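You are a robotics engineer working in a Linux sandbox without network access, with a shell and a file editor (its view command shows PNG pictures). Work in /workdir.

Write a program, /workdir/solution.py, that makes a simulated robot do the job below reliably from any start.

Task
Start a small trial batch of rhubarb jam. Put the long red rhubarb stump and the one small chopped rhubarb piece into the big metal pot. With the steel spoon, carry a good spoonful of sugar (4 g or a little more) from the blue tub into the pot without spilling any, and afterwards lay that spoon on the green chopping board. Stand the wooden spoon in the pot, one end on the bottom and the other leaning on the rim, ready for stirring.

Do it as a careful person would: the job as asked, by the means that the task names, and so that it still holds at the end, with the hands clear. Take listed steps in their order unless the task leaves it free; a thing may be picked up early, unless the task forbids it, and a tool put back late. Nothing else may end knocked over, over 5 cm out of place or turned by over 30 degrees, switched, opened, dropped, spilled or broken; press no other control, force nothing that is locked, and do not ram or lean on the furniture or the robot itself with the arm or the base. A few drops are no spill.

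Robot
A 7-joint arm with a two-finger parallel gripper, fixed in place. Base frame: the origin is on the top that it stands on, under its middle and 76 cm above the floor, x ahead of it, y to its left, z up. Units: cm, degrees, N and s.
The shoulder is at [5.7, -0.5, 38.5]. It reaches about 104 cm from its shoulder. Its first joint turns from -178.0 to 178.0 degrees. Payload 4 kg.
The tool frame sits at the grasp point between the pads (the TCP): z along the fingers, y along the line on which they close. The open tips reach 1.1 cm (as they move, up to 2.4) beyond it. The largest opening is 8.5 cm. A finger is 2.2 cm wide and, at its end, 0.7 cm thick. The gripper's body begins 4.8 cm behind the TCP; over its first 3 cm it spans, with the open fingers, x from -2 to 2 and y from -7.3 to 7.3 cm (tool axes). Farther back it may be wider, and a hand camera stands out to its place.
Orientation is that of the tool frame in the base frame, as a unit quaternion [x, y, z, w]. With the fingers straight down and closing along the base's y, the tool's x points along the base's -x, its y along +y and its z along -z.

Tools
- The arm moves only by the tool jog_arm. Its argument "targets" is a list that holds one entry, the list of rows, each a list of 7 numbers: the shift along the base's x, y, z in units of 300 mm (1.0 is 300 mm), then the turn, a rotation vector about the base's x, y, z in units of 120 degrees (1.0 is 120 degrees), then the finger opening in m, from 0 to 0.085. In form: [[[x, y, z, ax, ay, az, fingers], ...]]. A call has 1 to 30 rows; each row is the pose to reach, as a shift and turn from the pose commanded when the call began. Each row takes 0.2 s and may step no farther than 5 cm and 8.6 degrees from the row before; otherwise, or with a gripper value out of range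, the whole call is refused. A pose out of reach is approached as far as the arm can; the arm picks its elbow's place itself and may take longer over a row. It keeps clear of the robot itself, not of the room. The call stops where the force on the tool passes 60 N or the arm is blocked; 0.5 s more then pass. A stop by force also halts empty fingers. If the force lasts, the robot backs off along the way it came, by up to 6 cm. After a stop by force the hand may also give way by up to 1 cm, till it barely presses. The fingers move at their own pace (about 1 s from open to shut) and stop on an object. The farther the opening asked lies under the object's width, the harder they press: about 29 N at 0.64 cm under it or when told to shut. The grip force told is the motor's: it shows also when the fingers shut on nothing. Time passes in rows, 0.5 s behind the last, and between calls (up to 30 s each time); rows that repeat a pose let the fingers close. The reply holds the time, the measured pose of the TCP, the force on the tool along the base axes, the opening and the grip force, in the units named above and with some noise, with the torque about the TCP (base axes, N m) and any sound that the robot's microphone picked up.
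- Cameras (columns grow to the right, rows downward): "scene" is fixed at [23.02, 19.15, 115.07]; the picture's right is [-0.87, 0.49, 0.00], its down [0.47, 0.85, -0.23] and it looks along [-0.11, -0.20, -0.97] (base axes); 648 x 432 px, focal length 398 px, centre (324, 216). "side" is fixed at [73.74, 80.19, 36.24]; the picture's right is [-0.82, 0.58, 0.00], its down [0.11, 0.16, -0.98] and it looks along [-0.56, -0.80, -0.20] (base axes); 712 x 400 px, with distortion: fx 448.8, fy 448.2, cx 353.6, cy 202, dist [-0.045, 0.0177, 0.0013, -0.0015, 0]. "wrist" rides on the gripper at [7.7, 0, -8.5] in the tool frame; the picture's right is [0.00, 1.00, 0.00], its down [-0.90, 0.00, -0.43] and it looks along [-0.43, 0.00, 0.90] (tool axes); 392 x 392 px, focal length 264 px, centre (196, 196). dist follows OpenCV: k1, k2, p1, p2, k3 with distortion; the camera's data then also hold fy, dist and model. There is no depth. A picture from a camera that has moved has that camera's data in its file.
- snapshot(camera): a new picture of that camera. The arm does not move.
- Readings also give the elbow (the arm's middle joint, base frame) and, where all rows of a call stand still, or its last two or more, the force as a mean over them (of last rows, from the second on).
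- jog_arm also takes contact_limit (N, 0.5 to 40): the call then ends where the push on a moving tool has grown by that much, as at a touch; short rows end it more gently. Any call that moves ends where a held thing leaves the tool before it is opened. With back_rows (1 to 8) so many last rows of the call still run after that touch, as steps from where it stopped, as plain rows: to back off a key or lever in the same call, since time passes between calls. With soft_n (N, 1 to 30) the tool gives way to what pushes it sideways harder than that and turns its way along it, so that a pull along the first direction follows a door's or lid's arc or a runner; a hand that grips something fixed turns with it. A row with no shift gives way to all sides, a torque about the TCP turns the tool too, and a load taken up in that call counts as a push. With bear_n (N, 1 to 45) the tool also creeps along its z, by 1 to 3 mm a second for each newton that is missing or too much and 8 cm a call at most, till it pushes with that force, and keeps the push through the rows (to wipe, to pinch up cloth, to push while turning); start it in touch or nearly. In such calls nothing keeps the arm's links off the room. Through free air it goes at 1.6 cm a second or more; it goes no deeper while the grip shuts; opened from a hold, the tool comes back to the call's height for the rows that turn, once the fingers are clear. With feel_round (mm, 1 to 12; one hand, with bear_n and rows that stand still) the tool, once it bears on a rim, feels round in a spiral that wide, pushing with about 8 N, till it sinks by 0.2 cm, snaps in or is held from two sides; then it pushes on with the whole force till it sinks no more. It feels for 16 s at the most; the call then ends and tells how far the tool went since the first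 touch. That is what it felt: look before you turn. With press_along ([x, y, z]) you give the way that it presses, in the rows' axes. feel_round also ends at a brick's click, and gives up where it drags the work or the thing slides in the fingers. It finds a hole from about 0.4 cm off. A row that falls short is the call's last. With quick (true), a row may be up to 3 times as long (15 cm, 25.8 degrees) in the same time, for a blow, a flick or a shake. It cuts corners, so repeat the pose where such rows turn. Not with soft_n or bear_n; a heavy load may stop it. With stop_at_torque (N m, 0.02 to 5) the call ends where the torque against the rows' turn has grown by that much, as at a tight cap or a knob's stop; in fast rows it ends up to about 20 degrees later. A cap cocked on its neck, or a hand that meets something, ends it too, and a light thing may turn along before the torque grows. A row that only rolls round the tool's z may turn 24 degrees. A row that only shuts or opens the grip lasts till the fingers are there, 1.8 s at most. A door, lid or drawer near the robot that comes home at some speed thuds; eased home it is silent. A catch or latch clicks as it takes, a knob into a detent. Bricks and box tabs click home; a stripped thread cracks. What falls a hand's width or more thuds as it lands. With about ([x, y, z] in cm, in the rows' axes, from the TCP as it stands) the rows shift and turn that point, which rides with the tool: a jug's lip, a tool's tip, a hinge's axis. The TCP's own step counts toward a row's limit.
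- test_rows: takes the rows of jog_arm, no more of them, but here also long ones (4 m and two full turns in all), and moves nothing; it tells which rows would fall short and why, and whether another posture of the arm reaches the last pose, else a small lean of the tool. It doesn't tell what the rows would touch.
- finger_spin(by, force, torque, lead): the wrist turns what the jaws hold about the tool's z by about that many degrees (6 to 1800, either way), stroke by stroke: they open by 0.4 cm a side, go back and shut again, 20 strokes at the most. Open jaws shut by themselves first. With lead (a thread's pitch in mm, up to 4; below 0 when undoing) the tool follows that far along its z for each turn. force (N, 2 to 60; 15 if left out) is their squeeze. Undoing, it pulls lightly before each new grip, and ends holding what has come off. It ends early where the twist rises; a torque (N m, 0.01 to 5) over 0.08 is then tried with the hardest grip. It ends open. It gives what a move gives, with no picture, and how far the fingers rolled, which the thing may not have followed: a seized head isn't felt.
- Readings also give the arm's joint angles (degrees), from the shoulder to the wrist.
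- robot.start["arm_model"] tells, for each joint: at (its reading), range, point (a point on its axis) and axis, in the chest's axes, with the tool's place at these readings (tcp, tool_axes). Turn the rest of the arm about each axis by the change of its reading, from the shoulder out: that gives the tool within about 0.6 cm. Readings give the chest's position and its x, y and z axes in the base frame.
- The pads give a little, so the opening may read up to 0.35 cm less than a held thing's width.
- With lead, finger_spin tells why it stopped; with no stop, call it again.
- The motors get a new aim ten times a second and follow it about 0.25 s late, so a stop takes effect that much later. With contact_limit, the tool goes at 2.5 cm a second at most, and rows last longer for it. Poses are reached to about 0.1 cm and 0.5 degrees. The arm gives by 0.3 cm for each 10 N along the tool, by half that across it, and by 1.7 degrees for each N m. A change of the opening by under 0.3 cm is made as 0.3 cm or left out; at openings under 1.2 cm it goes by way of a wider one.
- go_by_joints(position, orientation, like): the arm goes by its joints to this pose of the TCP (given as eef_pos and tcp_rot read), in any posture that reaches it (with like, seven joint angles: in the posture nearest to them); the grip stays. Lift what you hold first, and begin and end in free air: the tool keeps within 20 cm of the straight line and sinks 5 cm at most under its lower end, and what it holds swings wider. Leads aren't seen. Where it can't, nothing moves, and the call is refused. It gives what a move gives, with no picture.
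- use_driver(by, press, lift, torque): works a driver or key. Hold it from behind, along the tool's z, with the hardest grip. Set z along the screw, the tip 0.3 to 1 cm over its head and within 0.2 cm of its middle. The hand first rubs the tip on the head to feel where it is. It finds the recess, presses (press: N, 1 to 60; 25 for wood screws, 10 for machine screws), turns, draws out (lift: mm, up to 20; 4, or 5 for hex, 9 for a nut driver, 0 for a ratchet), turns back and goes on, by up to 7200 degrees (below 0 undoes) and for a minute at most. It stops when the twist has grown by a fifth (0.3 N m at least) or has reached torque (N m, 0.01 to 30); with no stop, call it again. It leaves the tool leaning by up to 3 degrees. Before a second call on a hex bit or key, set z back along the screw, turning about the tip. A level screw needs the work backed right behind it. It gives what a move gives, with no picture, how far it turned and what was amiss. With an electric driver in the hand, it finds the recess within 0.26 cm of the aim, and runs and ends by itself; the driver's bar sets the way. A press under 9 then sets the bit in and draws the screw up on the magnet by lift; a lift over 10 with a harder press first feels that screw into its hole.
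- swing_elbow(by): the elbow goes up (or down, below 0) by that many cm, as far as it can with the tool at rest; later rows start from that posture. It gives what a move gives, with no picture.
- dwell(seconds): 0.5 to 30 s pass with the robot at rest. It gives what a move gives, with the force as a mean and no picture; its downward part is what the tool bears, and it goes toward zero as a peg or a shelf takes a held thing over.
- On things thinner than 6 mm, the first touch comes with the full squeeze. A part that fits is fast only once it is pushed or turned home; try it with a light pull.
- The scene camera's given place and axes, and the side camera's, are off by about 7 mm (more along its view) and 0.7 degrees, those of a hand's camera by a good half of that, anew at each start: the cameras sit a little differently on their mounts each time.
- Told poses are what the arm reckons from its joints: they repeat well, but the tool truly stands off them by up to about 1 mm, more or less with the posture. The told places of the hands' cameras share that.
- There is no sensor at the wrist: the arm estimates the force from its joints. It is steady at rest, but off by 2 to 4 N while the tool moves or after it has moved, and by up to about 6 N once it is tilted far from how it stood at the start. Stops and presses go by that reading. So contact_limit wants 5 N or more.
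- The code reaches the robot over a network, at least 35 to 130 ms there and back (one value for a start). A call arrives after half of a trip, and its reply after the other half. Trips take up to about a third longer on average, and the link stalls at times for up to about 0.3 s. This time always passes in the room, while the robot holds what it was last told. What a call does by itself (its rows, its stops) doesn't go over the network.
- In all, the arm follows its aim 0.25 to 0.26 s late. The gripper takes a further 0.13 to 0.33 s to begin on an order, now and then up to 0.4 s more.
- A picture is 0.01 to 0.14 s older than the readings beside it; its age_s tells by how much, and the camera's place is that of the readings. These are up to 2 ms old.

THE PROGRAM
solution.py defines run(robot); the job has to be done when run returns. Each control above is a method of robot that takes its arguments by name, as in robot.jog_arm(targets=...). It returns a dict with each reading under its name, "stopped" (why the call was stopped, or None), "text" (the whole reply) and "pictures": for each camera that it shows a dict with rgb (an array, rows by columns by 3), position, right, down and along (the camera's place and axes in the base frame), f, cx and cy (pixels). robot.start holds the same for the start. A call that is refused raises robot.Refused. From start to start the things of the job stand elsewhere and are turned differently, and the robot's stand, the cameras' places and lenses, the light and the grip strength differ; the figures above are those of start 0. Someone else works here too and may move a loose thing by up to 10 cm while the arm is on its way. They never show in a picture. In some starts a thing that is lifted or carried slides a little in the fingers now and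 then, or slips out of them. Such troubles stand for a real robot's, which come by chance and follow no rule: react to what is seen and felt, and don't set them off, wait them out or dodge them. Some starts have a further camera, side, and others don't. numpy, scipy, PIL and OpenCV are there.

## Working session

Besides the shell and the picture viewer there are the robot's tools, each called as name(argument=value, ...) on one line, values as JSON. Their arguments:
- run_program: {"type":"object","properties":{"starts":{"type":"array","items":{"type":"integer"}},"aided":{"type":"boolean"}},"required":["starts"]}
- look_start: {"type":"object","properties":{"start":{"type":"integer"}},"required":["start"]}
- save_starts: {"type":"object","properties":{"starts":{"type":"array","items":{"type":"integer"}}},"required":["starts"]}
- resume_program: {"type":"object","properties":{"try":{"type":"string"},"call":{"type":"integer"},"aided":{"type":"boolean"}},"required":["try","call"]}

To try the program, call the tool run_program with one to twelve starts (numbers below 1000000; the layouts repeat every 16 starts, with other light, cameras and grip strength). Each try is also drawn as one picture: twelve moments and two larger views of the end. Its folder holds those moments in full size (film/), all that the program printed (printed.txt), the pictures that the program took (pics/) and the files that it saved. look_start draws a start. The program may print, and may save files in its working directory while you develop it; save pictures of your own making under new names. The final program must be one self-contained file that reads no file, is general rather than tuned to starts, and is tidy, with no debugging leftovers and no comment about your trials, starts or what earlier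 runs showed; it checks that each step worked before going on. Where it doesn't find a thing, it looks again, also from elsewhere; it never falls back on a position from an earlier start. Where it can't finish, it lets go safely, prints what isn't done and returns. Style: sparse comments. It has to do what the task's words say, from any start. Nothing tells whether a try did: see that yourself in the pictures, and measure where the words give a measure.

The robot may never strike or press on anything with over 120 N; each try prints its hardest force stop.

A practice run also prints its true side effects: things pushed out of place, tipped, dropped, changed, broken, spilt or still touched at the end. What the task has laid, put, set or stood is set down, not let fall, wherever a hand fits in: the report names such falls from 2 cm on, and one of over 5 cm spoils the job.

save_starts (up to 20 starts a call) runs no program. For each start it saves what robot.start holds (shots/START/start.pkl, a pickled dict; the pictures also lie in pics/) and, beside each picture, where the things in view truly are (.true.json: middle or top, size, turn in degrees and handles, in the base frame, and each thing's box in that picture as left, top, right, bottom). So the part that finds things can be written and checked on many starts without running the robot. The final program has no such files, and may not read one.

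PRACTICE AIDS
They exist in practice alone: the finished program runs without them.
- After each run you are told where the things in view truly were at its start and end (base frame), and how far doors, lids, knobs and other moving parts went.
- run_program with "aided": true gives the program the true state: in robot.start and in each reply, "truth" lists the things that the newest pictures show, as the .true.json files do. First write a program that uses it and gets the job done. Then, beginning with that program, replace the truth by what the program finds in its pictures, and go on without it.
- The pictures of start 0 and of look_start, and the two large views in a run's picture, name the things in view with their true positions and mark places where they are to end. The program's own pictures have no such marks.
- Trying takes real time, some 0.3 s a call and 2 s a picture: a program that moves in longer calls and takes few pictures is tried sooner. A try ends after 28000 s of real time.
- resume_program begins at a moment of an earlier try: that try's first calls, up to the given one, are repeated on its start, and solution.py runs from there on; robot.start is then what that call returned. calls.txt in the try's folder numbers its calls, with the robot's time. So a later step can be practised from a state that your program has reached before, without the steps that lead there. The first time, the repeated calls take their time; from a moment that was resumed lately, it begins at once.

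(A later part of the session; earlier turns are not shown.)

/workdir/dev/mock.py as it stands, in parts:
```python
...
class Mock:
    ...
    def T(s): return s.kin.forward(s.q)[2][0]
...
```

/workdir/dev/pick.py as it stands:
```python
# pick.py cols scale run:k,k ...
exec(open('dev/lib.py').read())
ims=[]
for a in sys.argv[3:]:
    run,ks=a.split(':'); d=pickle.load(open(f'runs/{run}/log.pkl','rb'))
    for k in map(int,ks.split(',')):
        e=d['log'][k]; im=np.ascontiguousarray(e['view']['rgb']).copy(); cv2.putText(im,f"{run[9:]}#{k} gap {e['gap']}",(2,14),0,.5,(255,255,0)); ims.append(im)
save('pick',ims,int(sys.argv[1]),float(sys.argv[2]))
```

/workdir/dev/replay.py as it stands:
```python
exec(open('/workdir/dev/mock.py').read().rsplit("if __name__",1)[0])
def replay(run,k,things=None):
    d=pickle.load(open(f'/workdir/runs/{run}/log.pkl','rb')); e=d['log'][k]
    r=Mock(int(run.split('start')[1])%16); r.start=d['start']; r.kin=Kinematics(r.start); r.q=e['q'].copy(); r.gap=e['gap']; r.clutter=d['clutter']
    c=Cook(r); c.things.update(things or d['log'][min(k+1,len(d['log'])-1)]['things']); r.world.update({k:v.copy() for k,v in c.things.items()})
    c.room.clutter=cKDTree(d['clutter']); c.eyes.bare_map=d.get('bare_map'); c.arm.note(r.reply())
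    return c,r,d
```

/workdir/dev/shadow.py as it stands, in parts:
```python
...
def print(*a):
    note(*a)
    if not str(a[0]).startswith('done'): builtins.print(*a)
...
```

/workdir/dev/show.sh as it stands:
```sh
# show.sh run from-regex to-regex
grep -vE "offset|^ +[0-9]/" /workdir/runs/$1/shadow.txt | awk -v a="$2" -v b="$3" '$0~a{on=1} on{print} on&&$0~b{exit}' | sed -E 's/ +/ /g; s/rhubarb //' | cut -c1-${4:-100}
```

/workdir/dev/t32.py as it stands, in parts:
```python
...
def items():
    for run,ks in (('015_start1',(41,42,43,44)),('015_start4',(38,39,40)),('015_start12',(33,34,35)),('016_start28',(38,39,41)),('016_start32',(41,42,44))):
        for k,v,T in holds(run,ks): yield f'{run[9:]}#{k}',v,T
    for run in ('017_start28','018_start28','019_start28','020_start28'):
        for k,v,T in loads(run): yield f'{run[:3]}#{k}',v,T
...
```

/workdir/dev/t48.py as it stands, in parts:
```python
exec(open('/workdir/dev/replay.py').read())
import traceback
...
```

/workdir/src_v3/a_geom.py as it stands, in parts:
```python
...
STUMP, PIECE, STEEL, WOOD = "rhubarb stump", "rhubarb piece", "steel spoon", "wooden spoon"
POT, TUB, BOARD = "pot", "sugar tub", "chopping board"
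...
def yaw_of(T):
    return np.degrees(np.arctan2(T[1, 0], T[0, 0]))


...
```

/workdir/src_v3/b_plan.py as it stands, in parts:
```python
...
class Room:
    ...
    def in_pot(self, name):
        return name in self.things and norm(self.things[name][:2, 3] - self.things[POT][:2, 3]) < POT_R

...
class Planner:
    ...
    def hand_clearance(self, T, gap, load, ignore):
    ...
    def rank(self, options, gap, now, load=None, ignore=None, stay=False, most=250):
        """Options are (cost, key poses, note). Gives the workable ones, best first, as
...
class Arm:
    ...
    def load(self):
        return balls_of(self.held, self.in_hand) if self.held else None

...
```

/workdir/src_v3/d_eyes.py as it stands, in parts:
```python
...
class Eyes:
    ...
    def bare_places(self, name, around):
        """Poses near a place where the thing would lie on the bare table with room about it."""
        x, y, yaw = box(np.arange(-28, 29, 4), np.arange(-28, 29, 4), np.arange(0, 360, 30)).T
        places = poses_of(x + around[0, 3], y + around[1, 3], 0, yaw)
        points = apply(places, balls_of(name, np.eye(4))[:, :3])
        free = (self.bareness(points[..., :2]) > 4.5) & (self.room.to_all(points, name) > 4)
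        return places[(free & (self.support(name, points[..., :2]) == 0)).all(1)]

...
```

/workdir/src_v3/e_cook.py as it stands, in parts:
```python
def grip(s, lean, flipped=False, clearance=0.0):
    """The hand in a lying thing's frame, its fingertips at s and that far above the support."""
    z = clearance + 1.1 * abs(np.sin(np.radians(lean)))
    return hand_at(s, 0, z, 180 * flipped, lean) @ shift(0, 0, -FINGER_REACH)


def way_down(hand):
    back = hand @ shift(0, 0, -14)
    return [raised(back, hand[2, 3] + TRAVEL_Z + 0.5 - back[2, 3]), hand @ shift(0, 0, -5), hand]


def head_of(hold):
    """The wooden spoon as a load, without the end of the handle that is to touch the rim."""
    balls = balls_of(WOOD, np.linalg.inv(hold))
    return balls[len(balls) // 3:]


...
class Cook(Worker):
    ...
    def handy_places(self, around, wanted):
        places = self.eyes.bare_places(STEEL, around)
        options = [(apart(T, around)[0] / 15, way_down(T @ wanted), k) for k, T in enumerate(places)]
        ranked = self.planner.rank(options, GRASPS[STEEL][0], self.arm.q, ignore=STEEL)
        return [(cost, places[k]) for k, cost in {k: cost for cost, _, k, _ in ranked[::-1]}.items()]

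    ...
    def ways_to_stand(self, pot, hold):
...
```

```bash
cd /workdir && python dev/pick.py 4 1 024_start62:155,156,157,158 024_start62:26,27,57,90 && cat > /tmp/a.py <<'E'
import pickle
d=pickle.load(open('/workdir/runs/024_start62/log.pkl','rb'))
for k in (27,57,90,155,156,157,158):
    print(k,[(t['name'],t['centre'],t['yaw']) for t in d['log'][k]['truth'] if t['name'] in('stock pot','rhubarb stump','wooden spoon')], d['log'][k]['pose'][:3,3].round(1))
E
python /tmp/a.py
```

```text
27 [('rhubarb stump', [34.3, 5.3, 0.5], 167.0), ('stock pot', [33.0, -9.0, 8.0], -45.0), ('wooden spoon', [32.0, 13.0, 0.8], 0.0)] [31.3  9.7  5.5]
57 [('rhubarb stump', [37.3, 3.0, 0.5], 151.0), ('stock pot', [32.9, -9.3, 8.0], -45.0), ('wooden spoon', [32.0, 13.0, 0.8], 0.0)] [40.8  6.6  6.3]
90 [('rhubarb stump', [31.1, 2.9, 0.6], 177.0), ('stock pot', [32.9, -9.9, 8.0], -45.0), ('wooden spoon', [32.0, 13.0, 0.8], 0.0)] [31.7  7.7  6.2]
155 [('rhubarb stump', [29.5, 2.5, 0.5], -168.0), ('stock pot', [32.9, -10.0, 8.0], -45.0), ('wooden spoon', [36.0, -0.4, 16.7], -33.0)] [ 27.9 -18.9  38. ]
156 [('rhubarb stump', [29.5, 2.5, 0.5], -168.0), ('stock pot', [32.9, -10.0, 8.0], -45.0), ('wooden spoon', [36.0, -0.4, 16.7], -33.0)] [34.   1.1 36.1]
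157 [('rhubarb stump', [29.5, 2.5, 0.5], -168.0), ('stock pot', [32.9, -10.0, 8.0], -45.0), ('wooden spoon', [36.0, -0.4, 16.7], -33.0)] [33.7  1.1 22.7]
158 [('rhubarb stump', [29.5, 3.8, 0.6], -180.0), ('stock pot', [29.8, -9.2, 8.0], -59.0), ('wooden spoon', [34.0, -13.2, 36.7], -75.0)] [ 33.2 -10.1  37.7]
```

View /workdir/pics/pick.png

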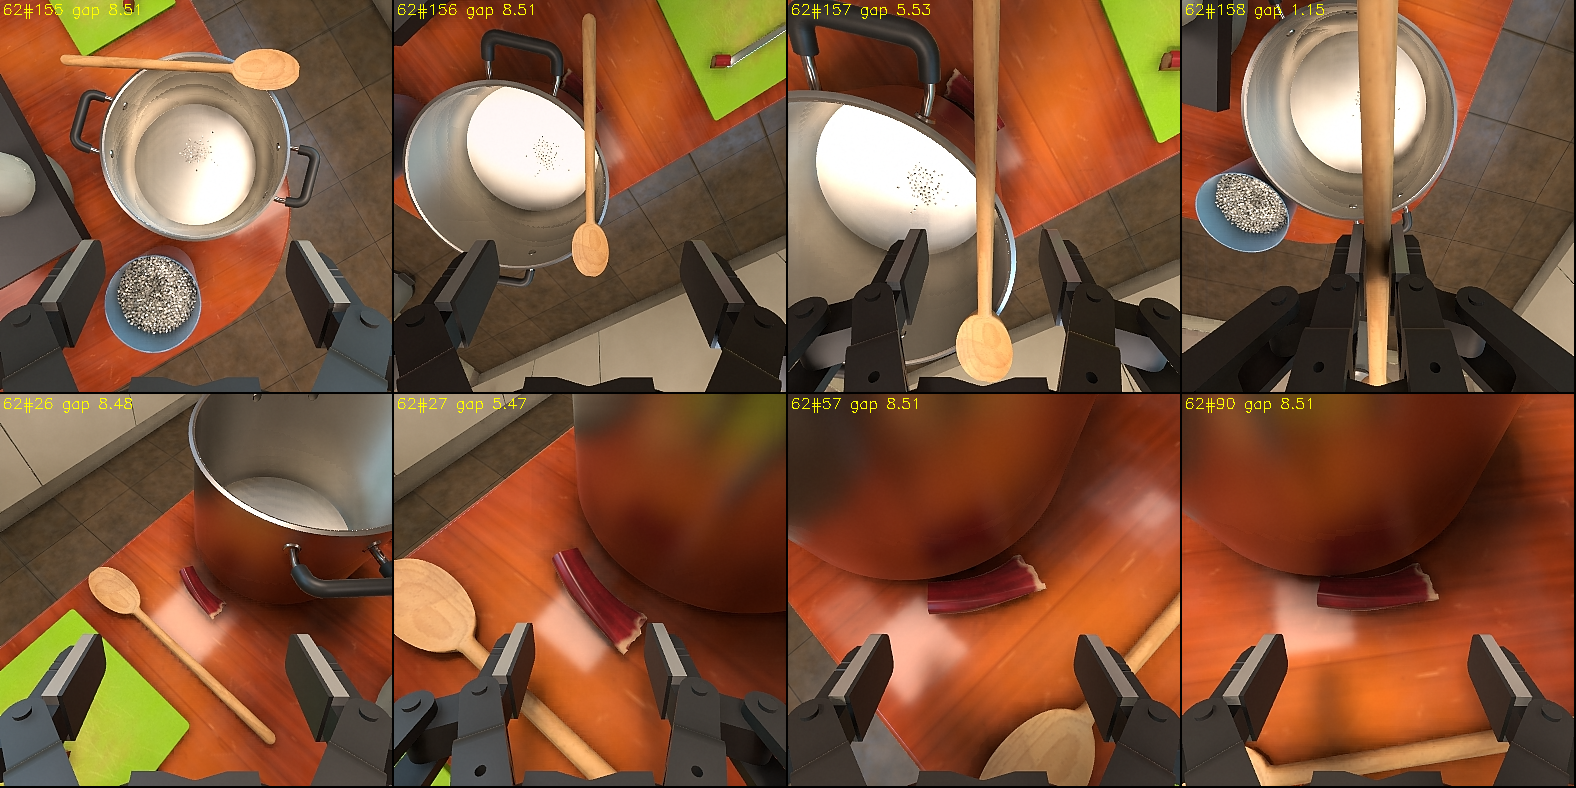

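```bash
cd /workdir && sh dev/show.sh 024_start60 'DROP rhubarb piece' 'nowhere' | uniq | head -12; sh dev/show.sh 024_start60 'DROP steel' 'zzz' | uniq | grep -v "tub\|board" | head -12;  sh dev/show.sh 024_start60 'DROP wood' 'zzz' | uniq | head -22; sh dev/show.sh 024_start59 'DROP rhubarb stump' 'be set' | uniq | head; cat > /tmp/a.py <<'E'
exec(open('/workdir/dev/replay.py').read())
np.set_printoptions(precision=1,suppress=True,linewidth=200)
for run,k in (('024_start58',60),('024_start61',594)):
    c,r,d=replay(run,k); print({n:(T[:3,3],round(yaw_of(T)),T[2,0].round(2)) for n,T in c.things.items()})
    for s,lean,fl in itertools.product((-3,1,-7,-11),(0,15,-15),(0,1)):
        hold=grip(s,lean,fl,-0.7 if c.room.in_pot(WOOD) else .05)
        a=c.rank(list(c.ways_to_stand(c.things[POT],hold)),3,head_of(hold),ignore=WOOD)
        keys=np.array(way_down(c.things[WOOD]@hold))
        b=c.rank([(0,keys,None)],3.8,ignore=WOOD)
        if a or b: print(s,lean,fl,'stand',len(a),'take',len(b),c.planner.hand_clearance(keys,3.8,None,WOOD)[0])
E
python /tmp/a.py
```

```text
DROP piece in travel at [36.5 26. 24.8]
setback: the piece slipped out of the fingers
 32/97 piece 0.14 NOT FOUND dx 26.14 dy 10.52 dz -0.40 yaw -36.7 
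 33/101 piece 0.20 NOT FOUND dx -0.71 dy 9.30 dz -0.40 yaw 14.0 
 34/104 piece 0.17 NOT FOUND dx -2.40 dy 4.70 dz -0.40 yaw 34.0 
 35/107 piece 0.22 NOT FOUND dx -2.60 dy -2.93 dz -0.40 yaw 4.7 
 36/109 piece 0.26 NOT FOUND dx 0.80 dy -37.46 dz -0.40 yaw 2.1 
 37/111 piece 0.16 NOT FOUND dx -3.94 dy -12.55 dz -0.40 yaw 39.4 
 38/114 piece 0.17 NOT FOUND dx 26.58 dy 2.34 dz -0.40 yaw 31.4 
 39/116 piece 0.29 NOT FOUND dx 4.41 dy 31.03 dz -0.40 yaw 30.5 
 42/122v piece 0.18 NOT FOUND dx 4.41 dy 31.03 dz -0.40 yaw 29.6 
 43/126 piece 0.35 NOT FOUND dx 27.16 dy -49.36 dz -0.40 yaw -11.0 
DROP steel spoon in travel at [35.2 0.2 22.5]
setback: the steel spoon slipped out of the fingers
 367/1076 steel spoon 0.47 NOT FOUND dx -0.49 dy -0.29 dz 0.50 yaw 0.6 
 370/1082v steel spoon 0.56 dx -0.37 dy -0.21 dz 0.50 yaw 1.0 [0.14 0.4 ]
setback: no clear way for the arm
 371/1085 pot 0.63 dx 0.59 dy 0.17 dz 0.00 yaw -1.0 
 371/1085 wooden spoon 0.61 dx 0.80 dy 0.04 dz 0.00 yaw -0.2 
 371/1085 steel spoon 0.48 dx -0.48 dy -0.38 dz 0.50 yaw 2.0 
setback: no clear way for the arm
FAILED add_sugar ()
done: carry a spoonful of sugar into the pot
setback: no clear way for the arm
DROP wooden spoon in jog at [33.3 -1.4 36.7]
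setback: the wooden spoon slipped out of the fingers
 416/1192 pot 0.65 dx 0.15 dy 0.31 dz 0.00 yaw -1.0 [0.05 0. ]
 416/1192 wooden spoon 0.59 dx -1.15 dy 0.31 dz 9.46 yaw 0.2 [ 9.2 135.2]
 417/1194 wooden spoon 0.58 dx -1.16 dy 0.23 dz 9.45 yaw 0.6 [0.09 0.4 ]
 418/1196 wooden spoon 0.55 dx -7.90 dy 0.08 dz 12.95 yaw -179.6 [ 7.6 179.8]
setback: the wooden spoon has been moved
 419/1201 pot 0.65 dx 0.15 dy 0.31 dz 0.00 yaw -1.0 [0. 0.]
 419/1201 wooden spoon 0.59 dx -1.16 dy 0.31 dz 9.46 yaw 0.6 [ 7.6 179.8]
 420/1203 wooden spoon 0.58 dx -1.15 dy 0.23 dz 9.45 yaw 0.2 [0.08 0.4 ]
 421/1205 wooden spoon 0.55 dx -7.90 dy 0.08 dz 12.95 yaw -179.6 [ 7.6 179.8]
setback: the wooden spoon has been moved
 422/1210 pot 0.61 dx 0.26 dy 0.29 dz 0.00 yaw -1.0 [0.11 0. ]
 422/1210 wooden spoon 0.59 dx -1.06 dy 0.37 dz 9.46 yaw 0.6 [ 7.6 179.8]
 423/1212 wooden spoon 0.63 dx -1.06 dy 0.26 dz 9.45 yaw 0.0 [0.11 0.6 ]
 424/1214 wooden spoon 0.65 dx -1.06 dy 0.09 dz 9.45 yaw 0.4 [0.16 0.4 ]
 425/1222 pot 0.50 dx 0.12 dy 0.10 dz 0.00 yaw -1.0 [0.23 0. ]
 426/1230 pot 0.66 dx 0.17 dy -0.09 dz 0.00 yaw -1.0 [0.2 0. ]
 426/1230 wooden spoon 0.64 dx -0.79 dy -0.13 dz 10.10 yaw -0.4 [0.52 0.46]
done: stand the wooden spoon in the pot
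DROP stump in travel at [39.4 -0.5 29.5]
setback: the stump slipped out of the fingers
 25/67 stump 0.54 dx -0.03 dy -0.77 dz 1.20 yaw -5.8 [31.31 60.68]
the stump fell into the pot and can't be reached to be set down properly
{'pot': (array([32.8, -3.5,  0. ]), 136, np.float64(0.0)), 'sugar tub': (array([ 17.8, -20.1,   0. ]), 0, np.float64(0.0)), 'chopping board': (array([34.4, 38.7,  0. ]), -86, np.float64(0.0)), 'rhubarb stump': (array([27.2, -6.7,  0.5]), 20, np.float64(0.0)), 'rhubarb piece': (array([27.9,  1. ,  0.5]), -40, np.float64(0.0)), 'steel spoon': (array([37.3, 39.1,  0.8]), 94, np.float64(0.0)), 'wooden spoon': (array([35. , -4.5,  9. ]), -54, np.float64(0.61))}
-3 0 0 stand 30 take 0 [ 7.6 -0.3 -1.9]
-3 0 1 stand 41 take 0 [ 7.6 -2.  -1.3]
-3 15 0 stand 86 take 0 [ 6.9 -2.9 -4.3]
-3 15 1 stand 52 take 0 [ 8.5  1.7 -2. ]
-3 -15 1 stand 59 take 0 [ 6.9 -2.9 -4.3]
1 -15 1 stand 57 take 0 [ 7.3 -1.5 -2.3]
-7 15 1 stand 29 take 0 [ 7.2 -0.7 -1.3]
-7 -15 0 stand 37 take 0 [ 7.2 -0.7 -2.2]
-11 0 0 stand 52 take 0 [ 4.7 -3.2 -3.6]
-11 0 1 stand 36 take 0 [ 4.7 -3.2 -3.6]
-11 15 0 stand 81 take 0 [ 4.9 -0.5 -1.8]
-11 15 1 stand 53 take 0 [ 4.7 -3.  -4.1]
-11 -15 0 stand 62 take 0 [ 4.7 -3.  -4.1]
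-11 -15 1 stand 74 take 0 [ 4.9 -2.  -1.8]
{'pot': (array([32.8, -4.4,  0. ]), 136, np.float64(0.0)), 'sugar tub': (array([ 17.7, -20. ,   0. ]), 0, np.float64(0.0)), 'chopping board': (array([34.2, 37.7,  0. ]), -89, np.float64(0.0)), 'steel spoon': (array([37.6, 37.7,  0.8]), 103, np.float64(0.0)), 'wooden spoon': (array([32.2, 14.3,  0. ]), 11, np.float64(0.0))}
-3 0 0 stand 40 take 0 [ 5.2 -0.1 -0.1]
-3 0 1 stand 52 take 0 [ 5.2 -0.1 -0.1]
-3 15 0 stand 112 take 0 [ 3.8 -2.2 -1.7]
-3 15 1 stand 88 take 0 [ 5.9  0.4 -0.1]
-3 -15 1 stand 84 take 0 [ 3.8 -2.2 -1.7]
1 15 1 stand 0 take 8 [6.9 1.9 1.3]
1 -15 0 stand 0 take 9 [6.9 1.9 1.3]
1 -15 1 stand 80 take 0 [ 5.4 -0.1 -1.8]
-7 0 0 stand 36 take 0 [ 3.6 -2.2 -1.9]
-7 0 1 stand 23 take 0 [ 3.6 -2.2 -1.9]
-7 15 0 stand 54 take 0 [ 2.1 -2.2 -1.7]
-7 15 1 stand 88 take 0 [ 5.4 -0.1  0. ]
-7 -15 0 stand 103 take 0 [ 5.4 -0.1 -0.5]
-7 -15 1 stand 51 take 0 [ 0.5 -2.2 -1.7]
-11 0 0 stand 58 take 0 [ 3.6 -2.2 -1.5]
-11 0 1 stand 38 take 0 [ 3.6 -2.2 -1.5]
-11 15 0 stand 114 take 0 [-0.4 -1.6 -0.8]
-11 15 1 stand 85 take 0 [ 3.9 -2.2 -2.1]
-11 -15 0 stand 99 take 0 [ 3.9 -2.2 -2.1]
-11 -15 1 stand 125 take 0 [-2.3 -1.6 -2.2]
```

```bash
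cd /workdir && cat dev/crops.py; cat > /tmp/a.py <<'E'
import pickle
d=pickle.load(open('/workdir/runs/024_start60/log.pkl','rb'))
print([(k,t['centre'],t['tilt']) for k in range(30,70) for t in d['log'][k]['truth'] if t['name']=='rhubarb piece'][:14])
E
python /tmp/a.py; python dev/pick.py 4 1 024_start60:32,33,36,37,38,370,371,416
```

```text
# crops.py name half_cm run:k,k
exec(open('dev/t22.py').read().rsplit('if __name__',1)[0])
ims=[]; name=sys.argv[1]; half=float(sys.argv[2])
for a in sys.argv[3:]:
    run,ks=a.split(':'); d=load_run(run,np.zeros(3))
    for k in map(int,ks.split(',')):
        v=d['views'][k]; v.adjust(d.get('off'),v.e['gap']); t=[t for t in v.e['truth'] if t['name']==name]
        if not t: continue
        p=np.array(t[0]['centre']); u=v.project(p); r=half*v.focal[0]/norm(p-v.eye)
        g=np.linspace(-r,r,200); im=sample(v.rgb,np.stack(np.meshgrid(u[0]+g,u[1]+g),-1)).clip(0,255).astype(np.uint8).copy()
        cv2.putText(im,f'{run[9:]}#{k}',(2,14),0,.5,(255,255,0)); ims.append(im)
save('pick',ims,6)
[(30, [32.2, 34.3, 1.6], 0), (31, [32.2, 34.3, 1.6], 0), (32, [45.2, 17.3, 1.7], 105), (33, [45.2, 17.3, 1.7], 105), (34, [45.2, 17.3, 1.7], 105), (35, [45.2, 17.3, 1.7], 105), (36, [45.2, 17.3, 1.7], 105), (37, [45.2, 17.3, 1.7], 105), (38, [45.2, 17.3, 1.7], 105), (39, [45.2, 17.3, 1.7], 105), (40, [45.2, 17.3, 1.7], 105), (41, [45.2, 17.3, 1.7], 105), (42, [45.2, 17.3, 1.7], 105), (43, [45.2, 17.3, 1.7], 105)]
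```

View /workdir/pics/pick.png

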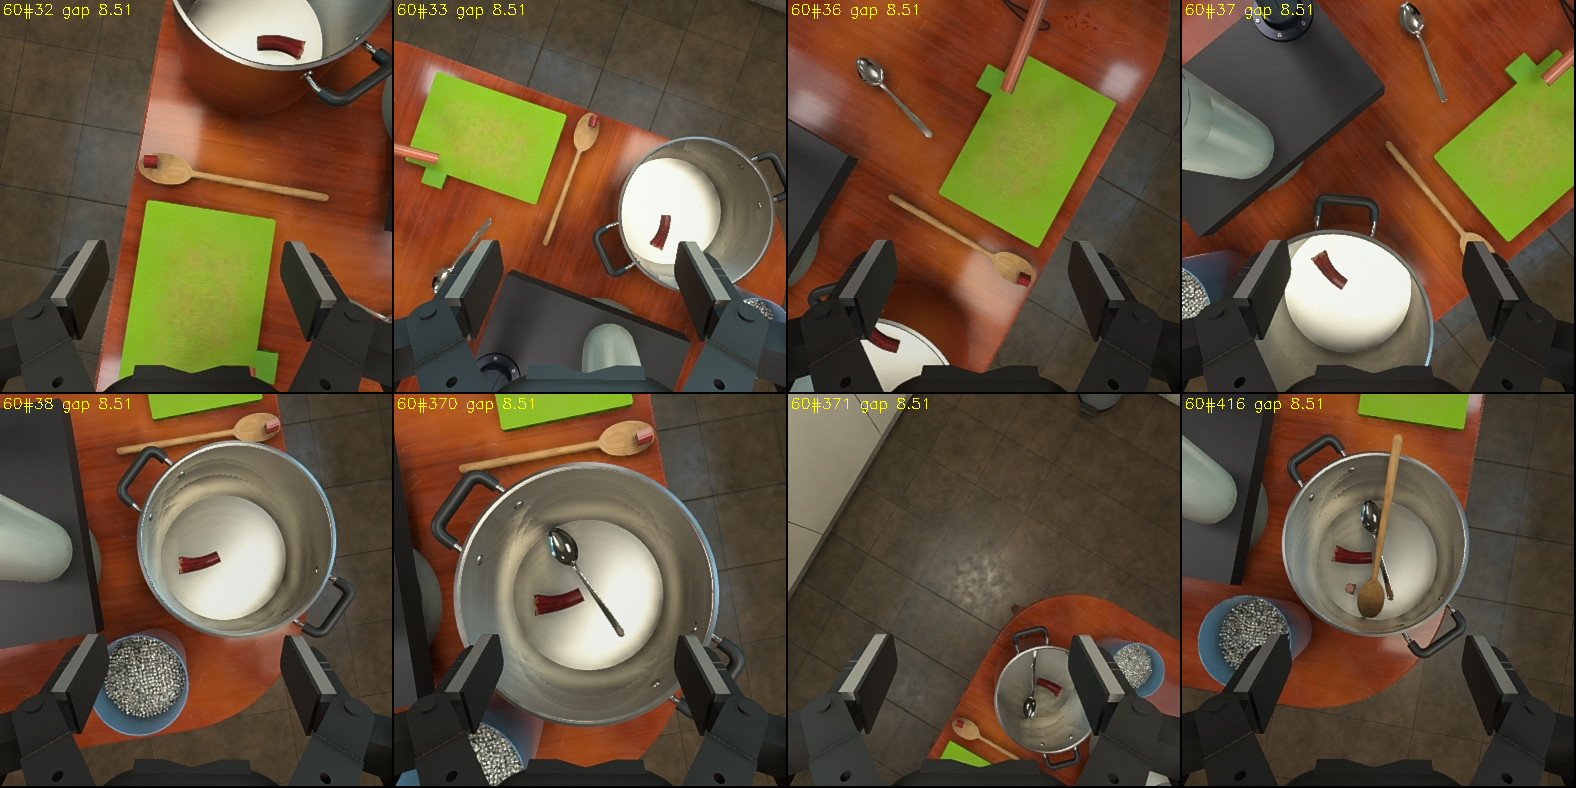

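```bash
cd /workdir && cat > /tmp/a.py <<'E'
exec(open('/workdir/dev/replay.py').read())
np.set_printoptions(precision=1,suppress=True,linewidth=200)
c,r,d=replay('024_start60',370); print({n:(T[:3,3],round(yaw_of(T)),T[2,0].round(2)) for n,T in c.things.items()})
print('handy',len(c.eyes.bare_places(STEEL,c.things[STEEL])),len(c.handy_places(c.things[STEEL],grip(-1.3,40,0,.15))))
for s,lean,fl in itertools.product((-1,1,-3,-5),(0,15,-15),(0,1)):
    hold=grip(s,lean,fl,.15)
    keys=np.array(way_down(c.things[STEEL]@hold))
    b=c.rank([(0,keys,None)],3.6,ignore=STEEL)
    print(s,lean,fl,'take',len(b),c.planner.hand_clearance(keys,3.6,None,STEEL)[0])
E
python /tmp/a.py
```

```text
{'pot': (array([33.5, -4.2,  0. ]), 134, np.float64(0.0)), 'sugar tub': (array([ 17.9, -20. ,   0. ]), 0, np.float64(0.0)), 'chopping board': (array([34.9, 38.1,  0. ]), -89, np.float64(0.0)), 'wooden spoon': (array([32.7, 18.2,  0. ]), -1, np.float64(0.0)), 'rhubarb stump': (array([28.8, -4.8,  0.5]), -177, np.float64(0.0)), 'steel spoon': (array([33.5, -2.7,  0.5]), 114, np.float64(0.0))}
handy 0 0
-1 0 0 take 0 [ 9.   1.3 -0.8]
-1 0 1 take 0 [ 9.   2.  -0.8]
-1 15 0 take 0 [ 7.5  0.9 -0.7]
-1 15 1 take 0 [ 6.9  0.2 -0.9]
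-1 -15 0 take 0 [ 6.9 -2.  -2. ]
-1 -15 1 take 0 [ 7.5 -1.8 -1.2]
1 0 0 take 0 [ 8.1 -0.2 -1.2]
1 0 1 take 0 [8.1 2.9 0.4]
1 15 0 take 0 [8.7 2.9 0.3]
1 15 1 take 0 [ 5.5 -1.5 -0.7]
1 -15 0 take 0 [ 5.5 -1.3 -1.3]
1 -15 1 take 0 [ 8.7 -0.5  0.3]
-3 0 0 take 0 [8.5 3.1 0.2]
-3 0 1 take 0 [ 8.5  0.3 -0.4]
-3 15 0 take 0 [ 6.1 -1.   0.1]
-3 15 1 take 0 [ 8.2  2.1 -0. ]
-3 -15 0 take 0 [ 8.2 -1.3 -0. ]
-3 -15 1 take 0 [ 6.1 -2.  -1.7]
-5 0 0 take 8 [7.3 1.8 1.2]
-5 0 1 take 0 [ 7.3 -0.4 -1.9]
-5 15 0 take 0 [ 4.8 -1.5 -1.9]
-5 15 1 take 4 [9.1 3.5 1. ]
-5 -15 0 take 0 [9.1 0.7 1.7]
-5 -15 1 take 0 [ 4.8 -2.  -1.2]
```

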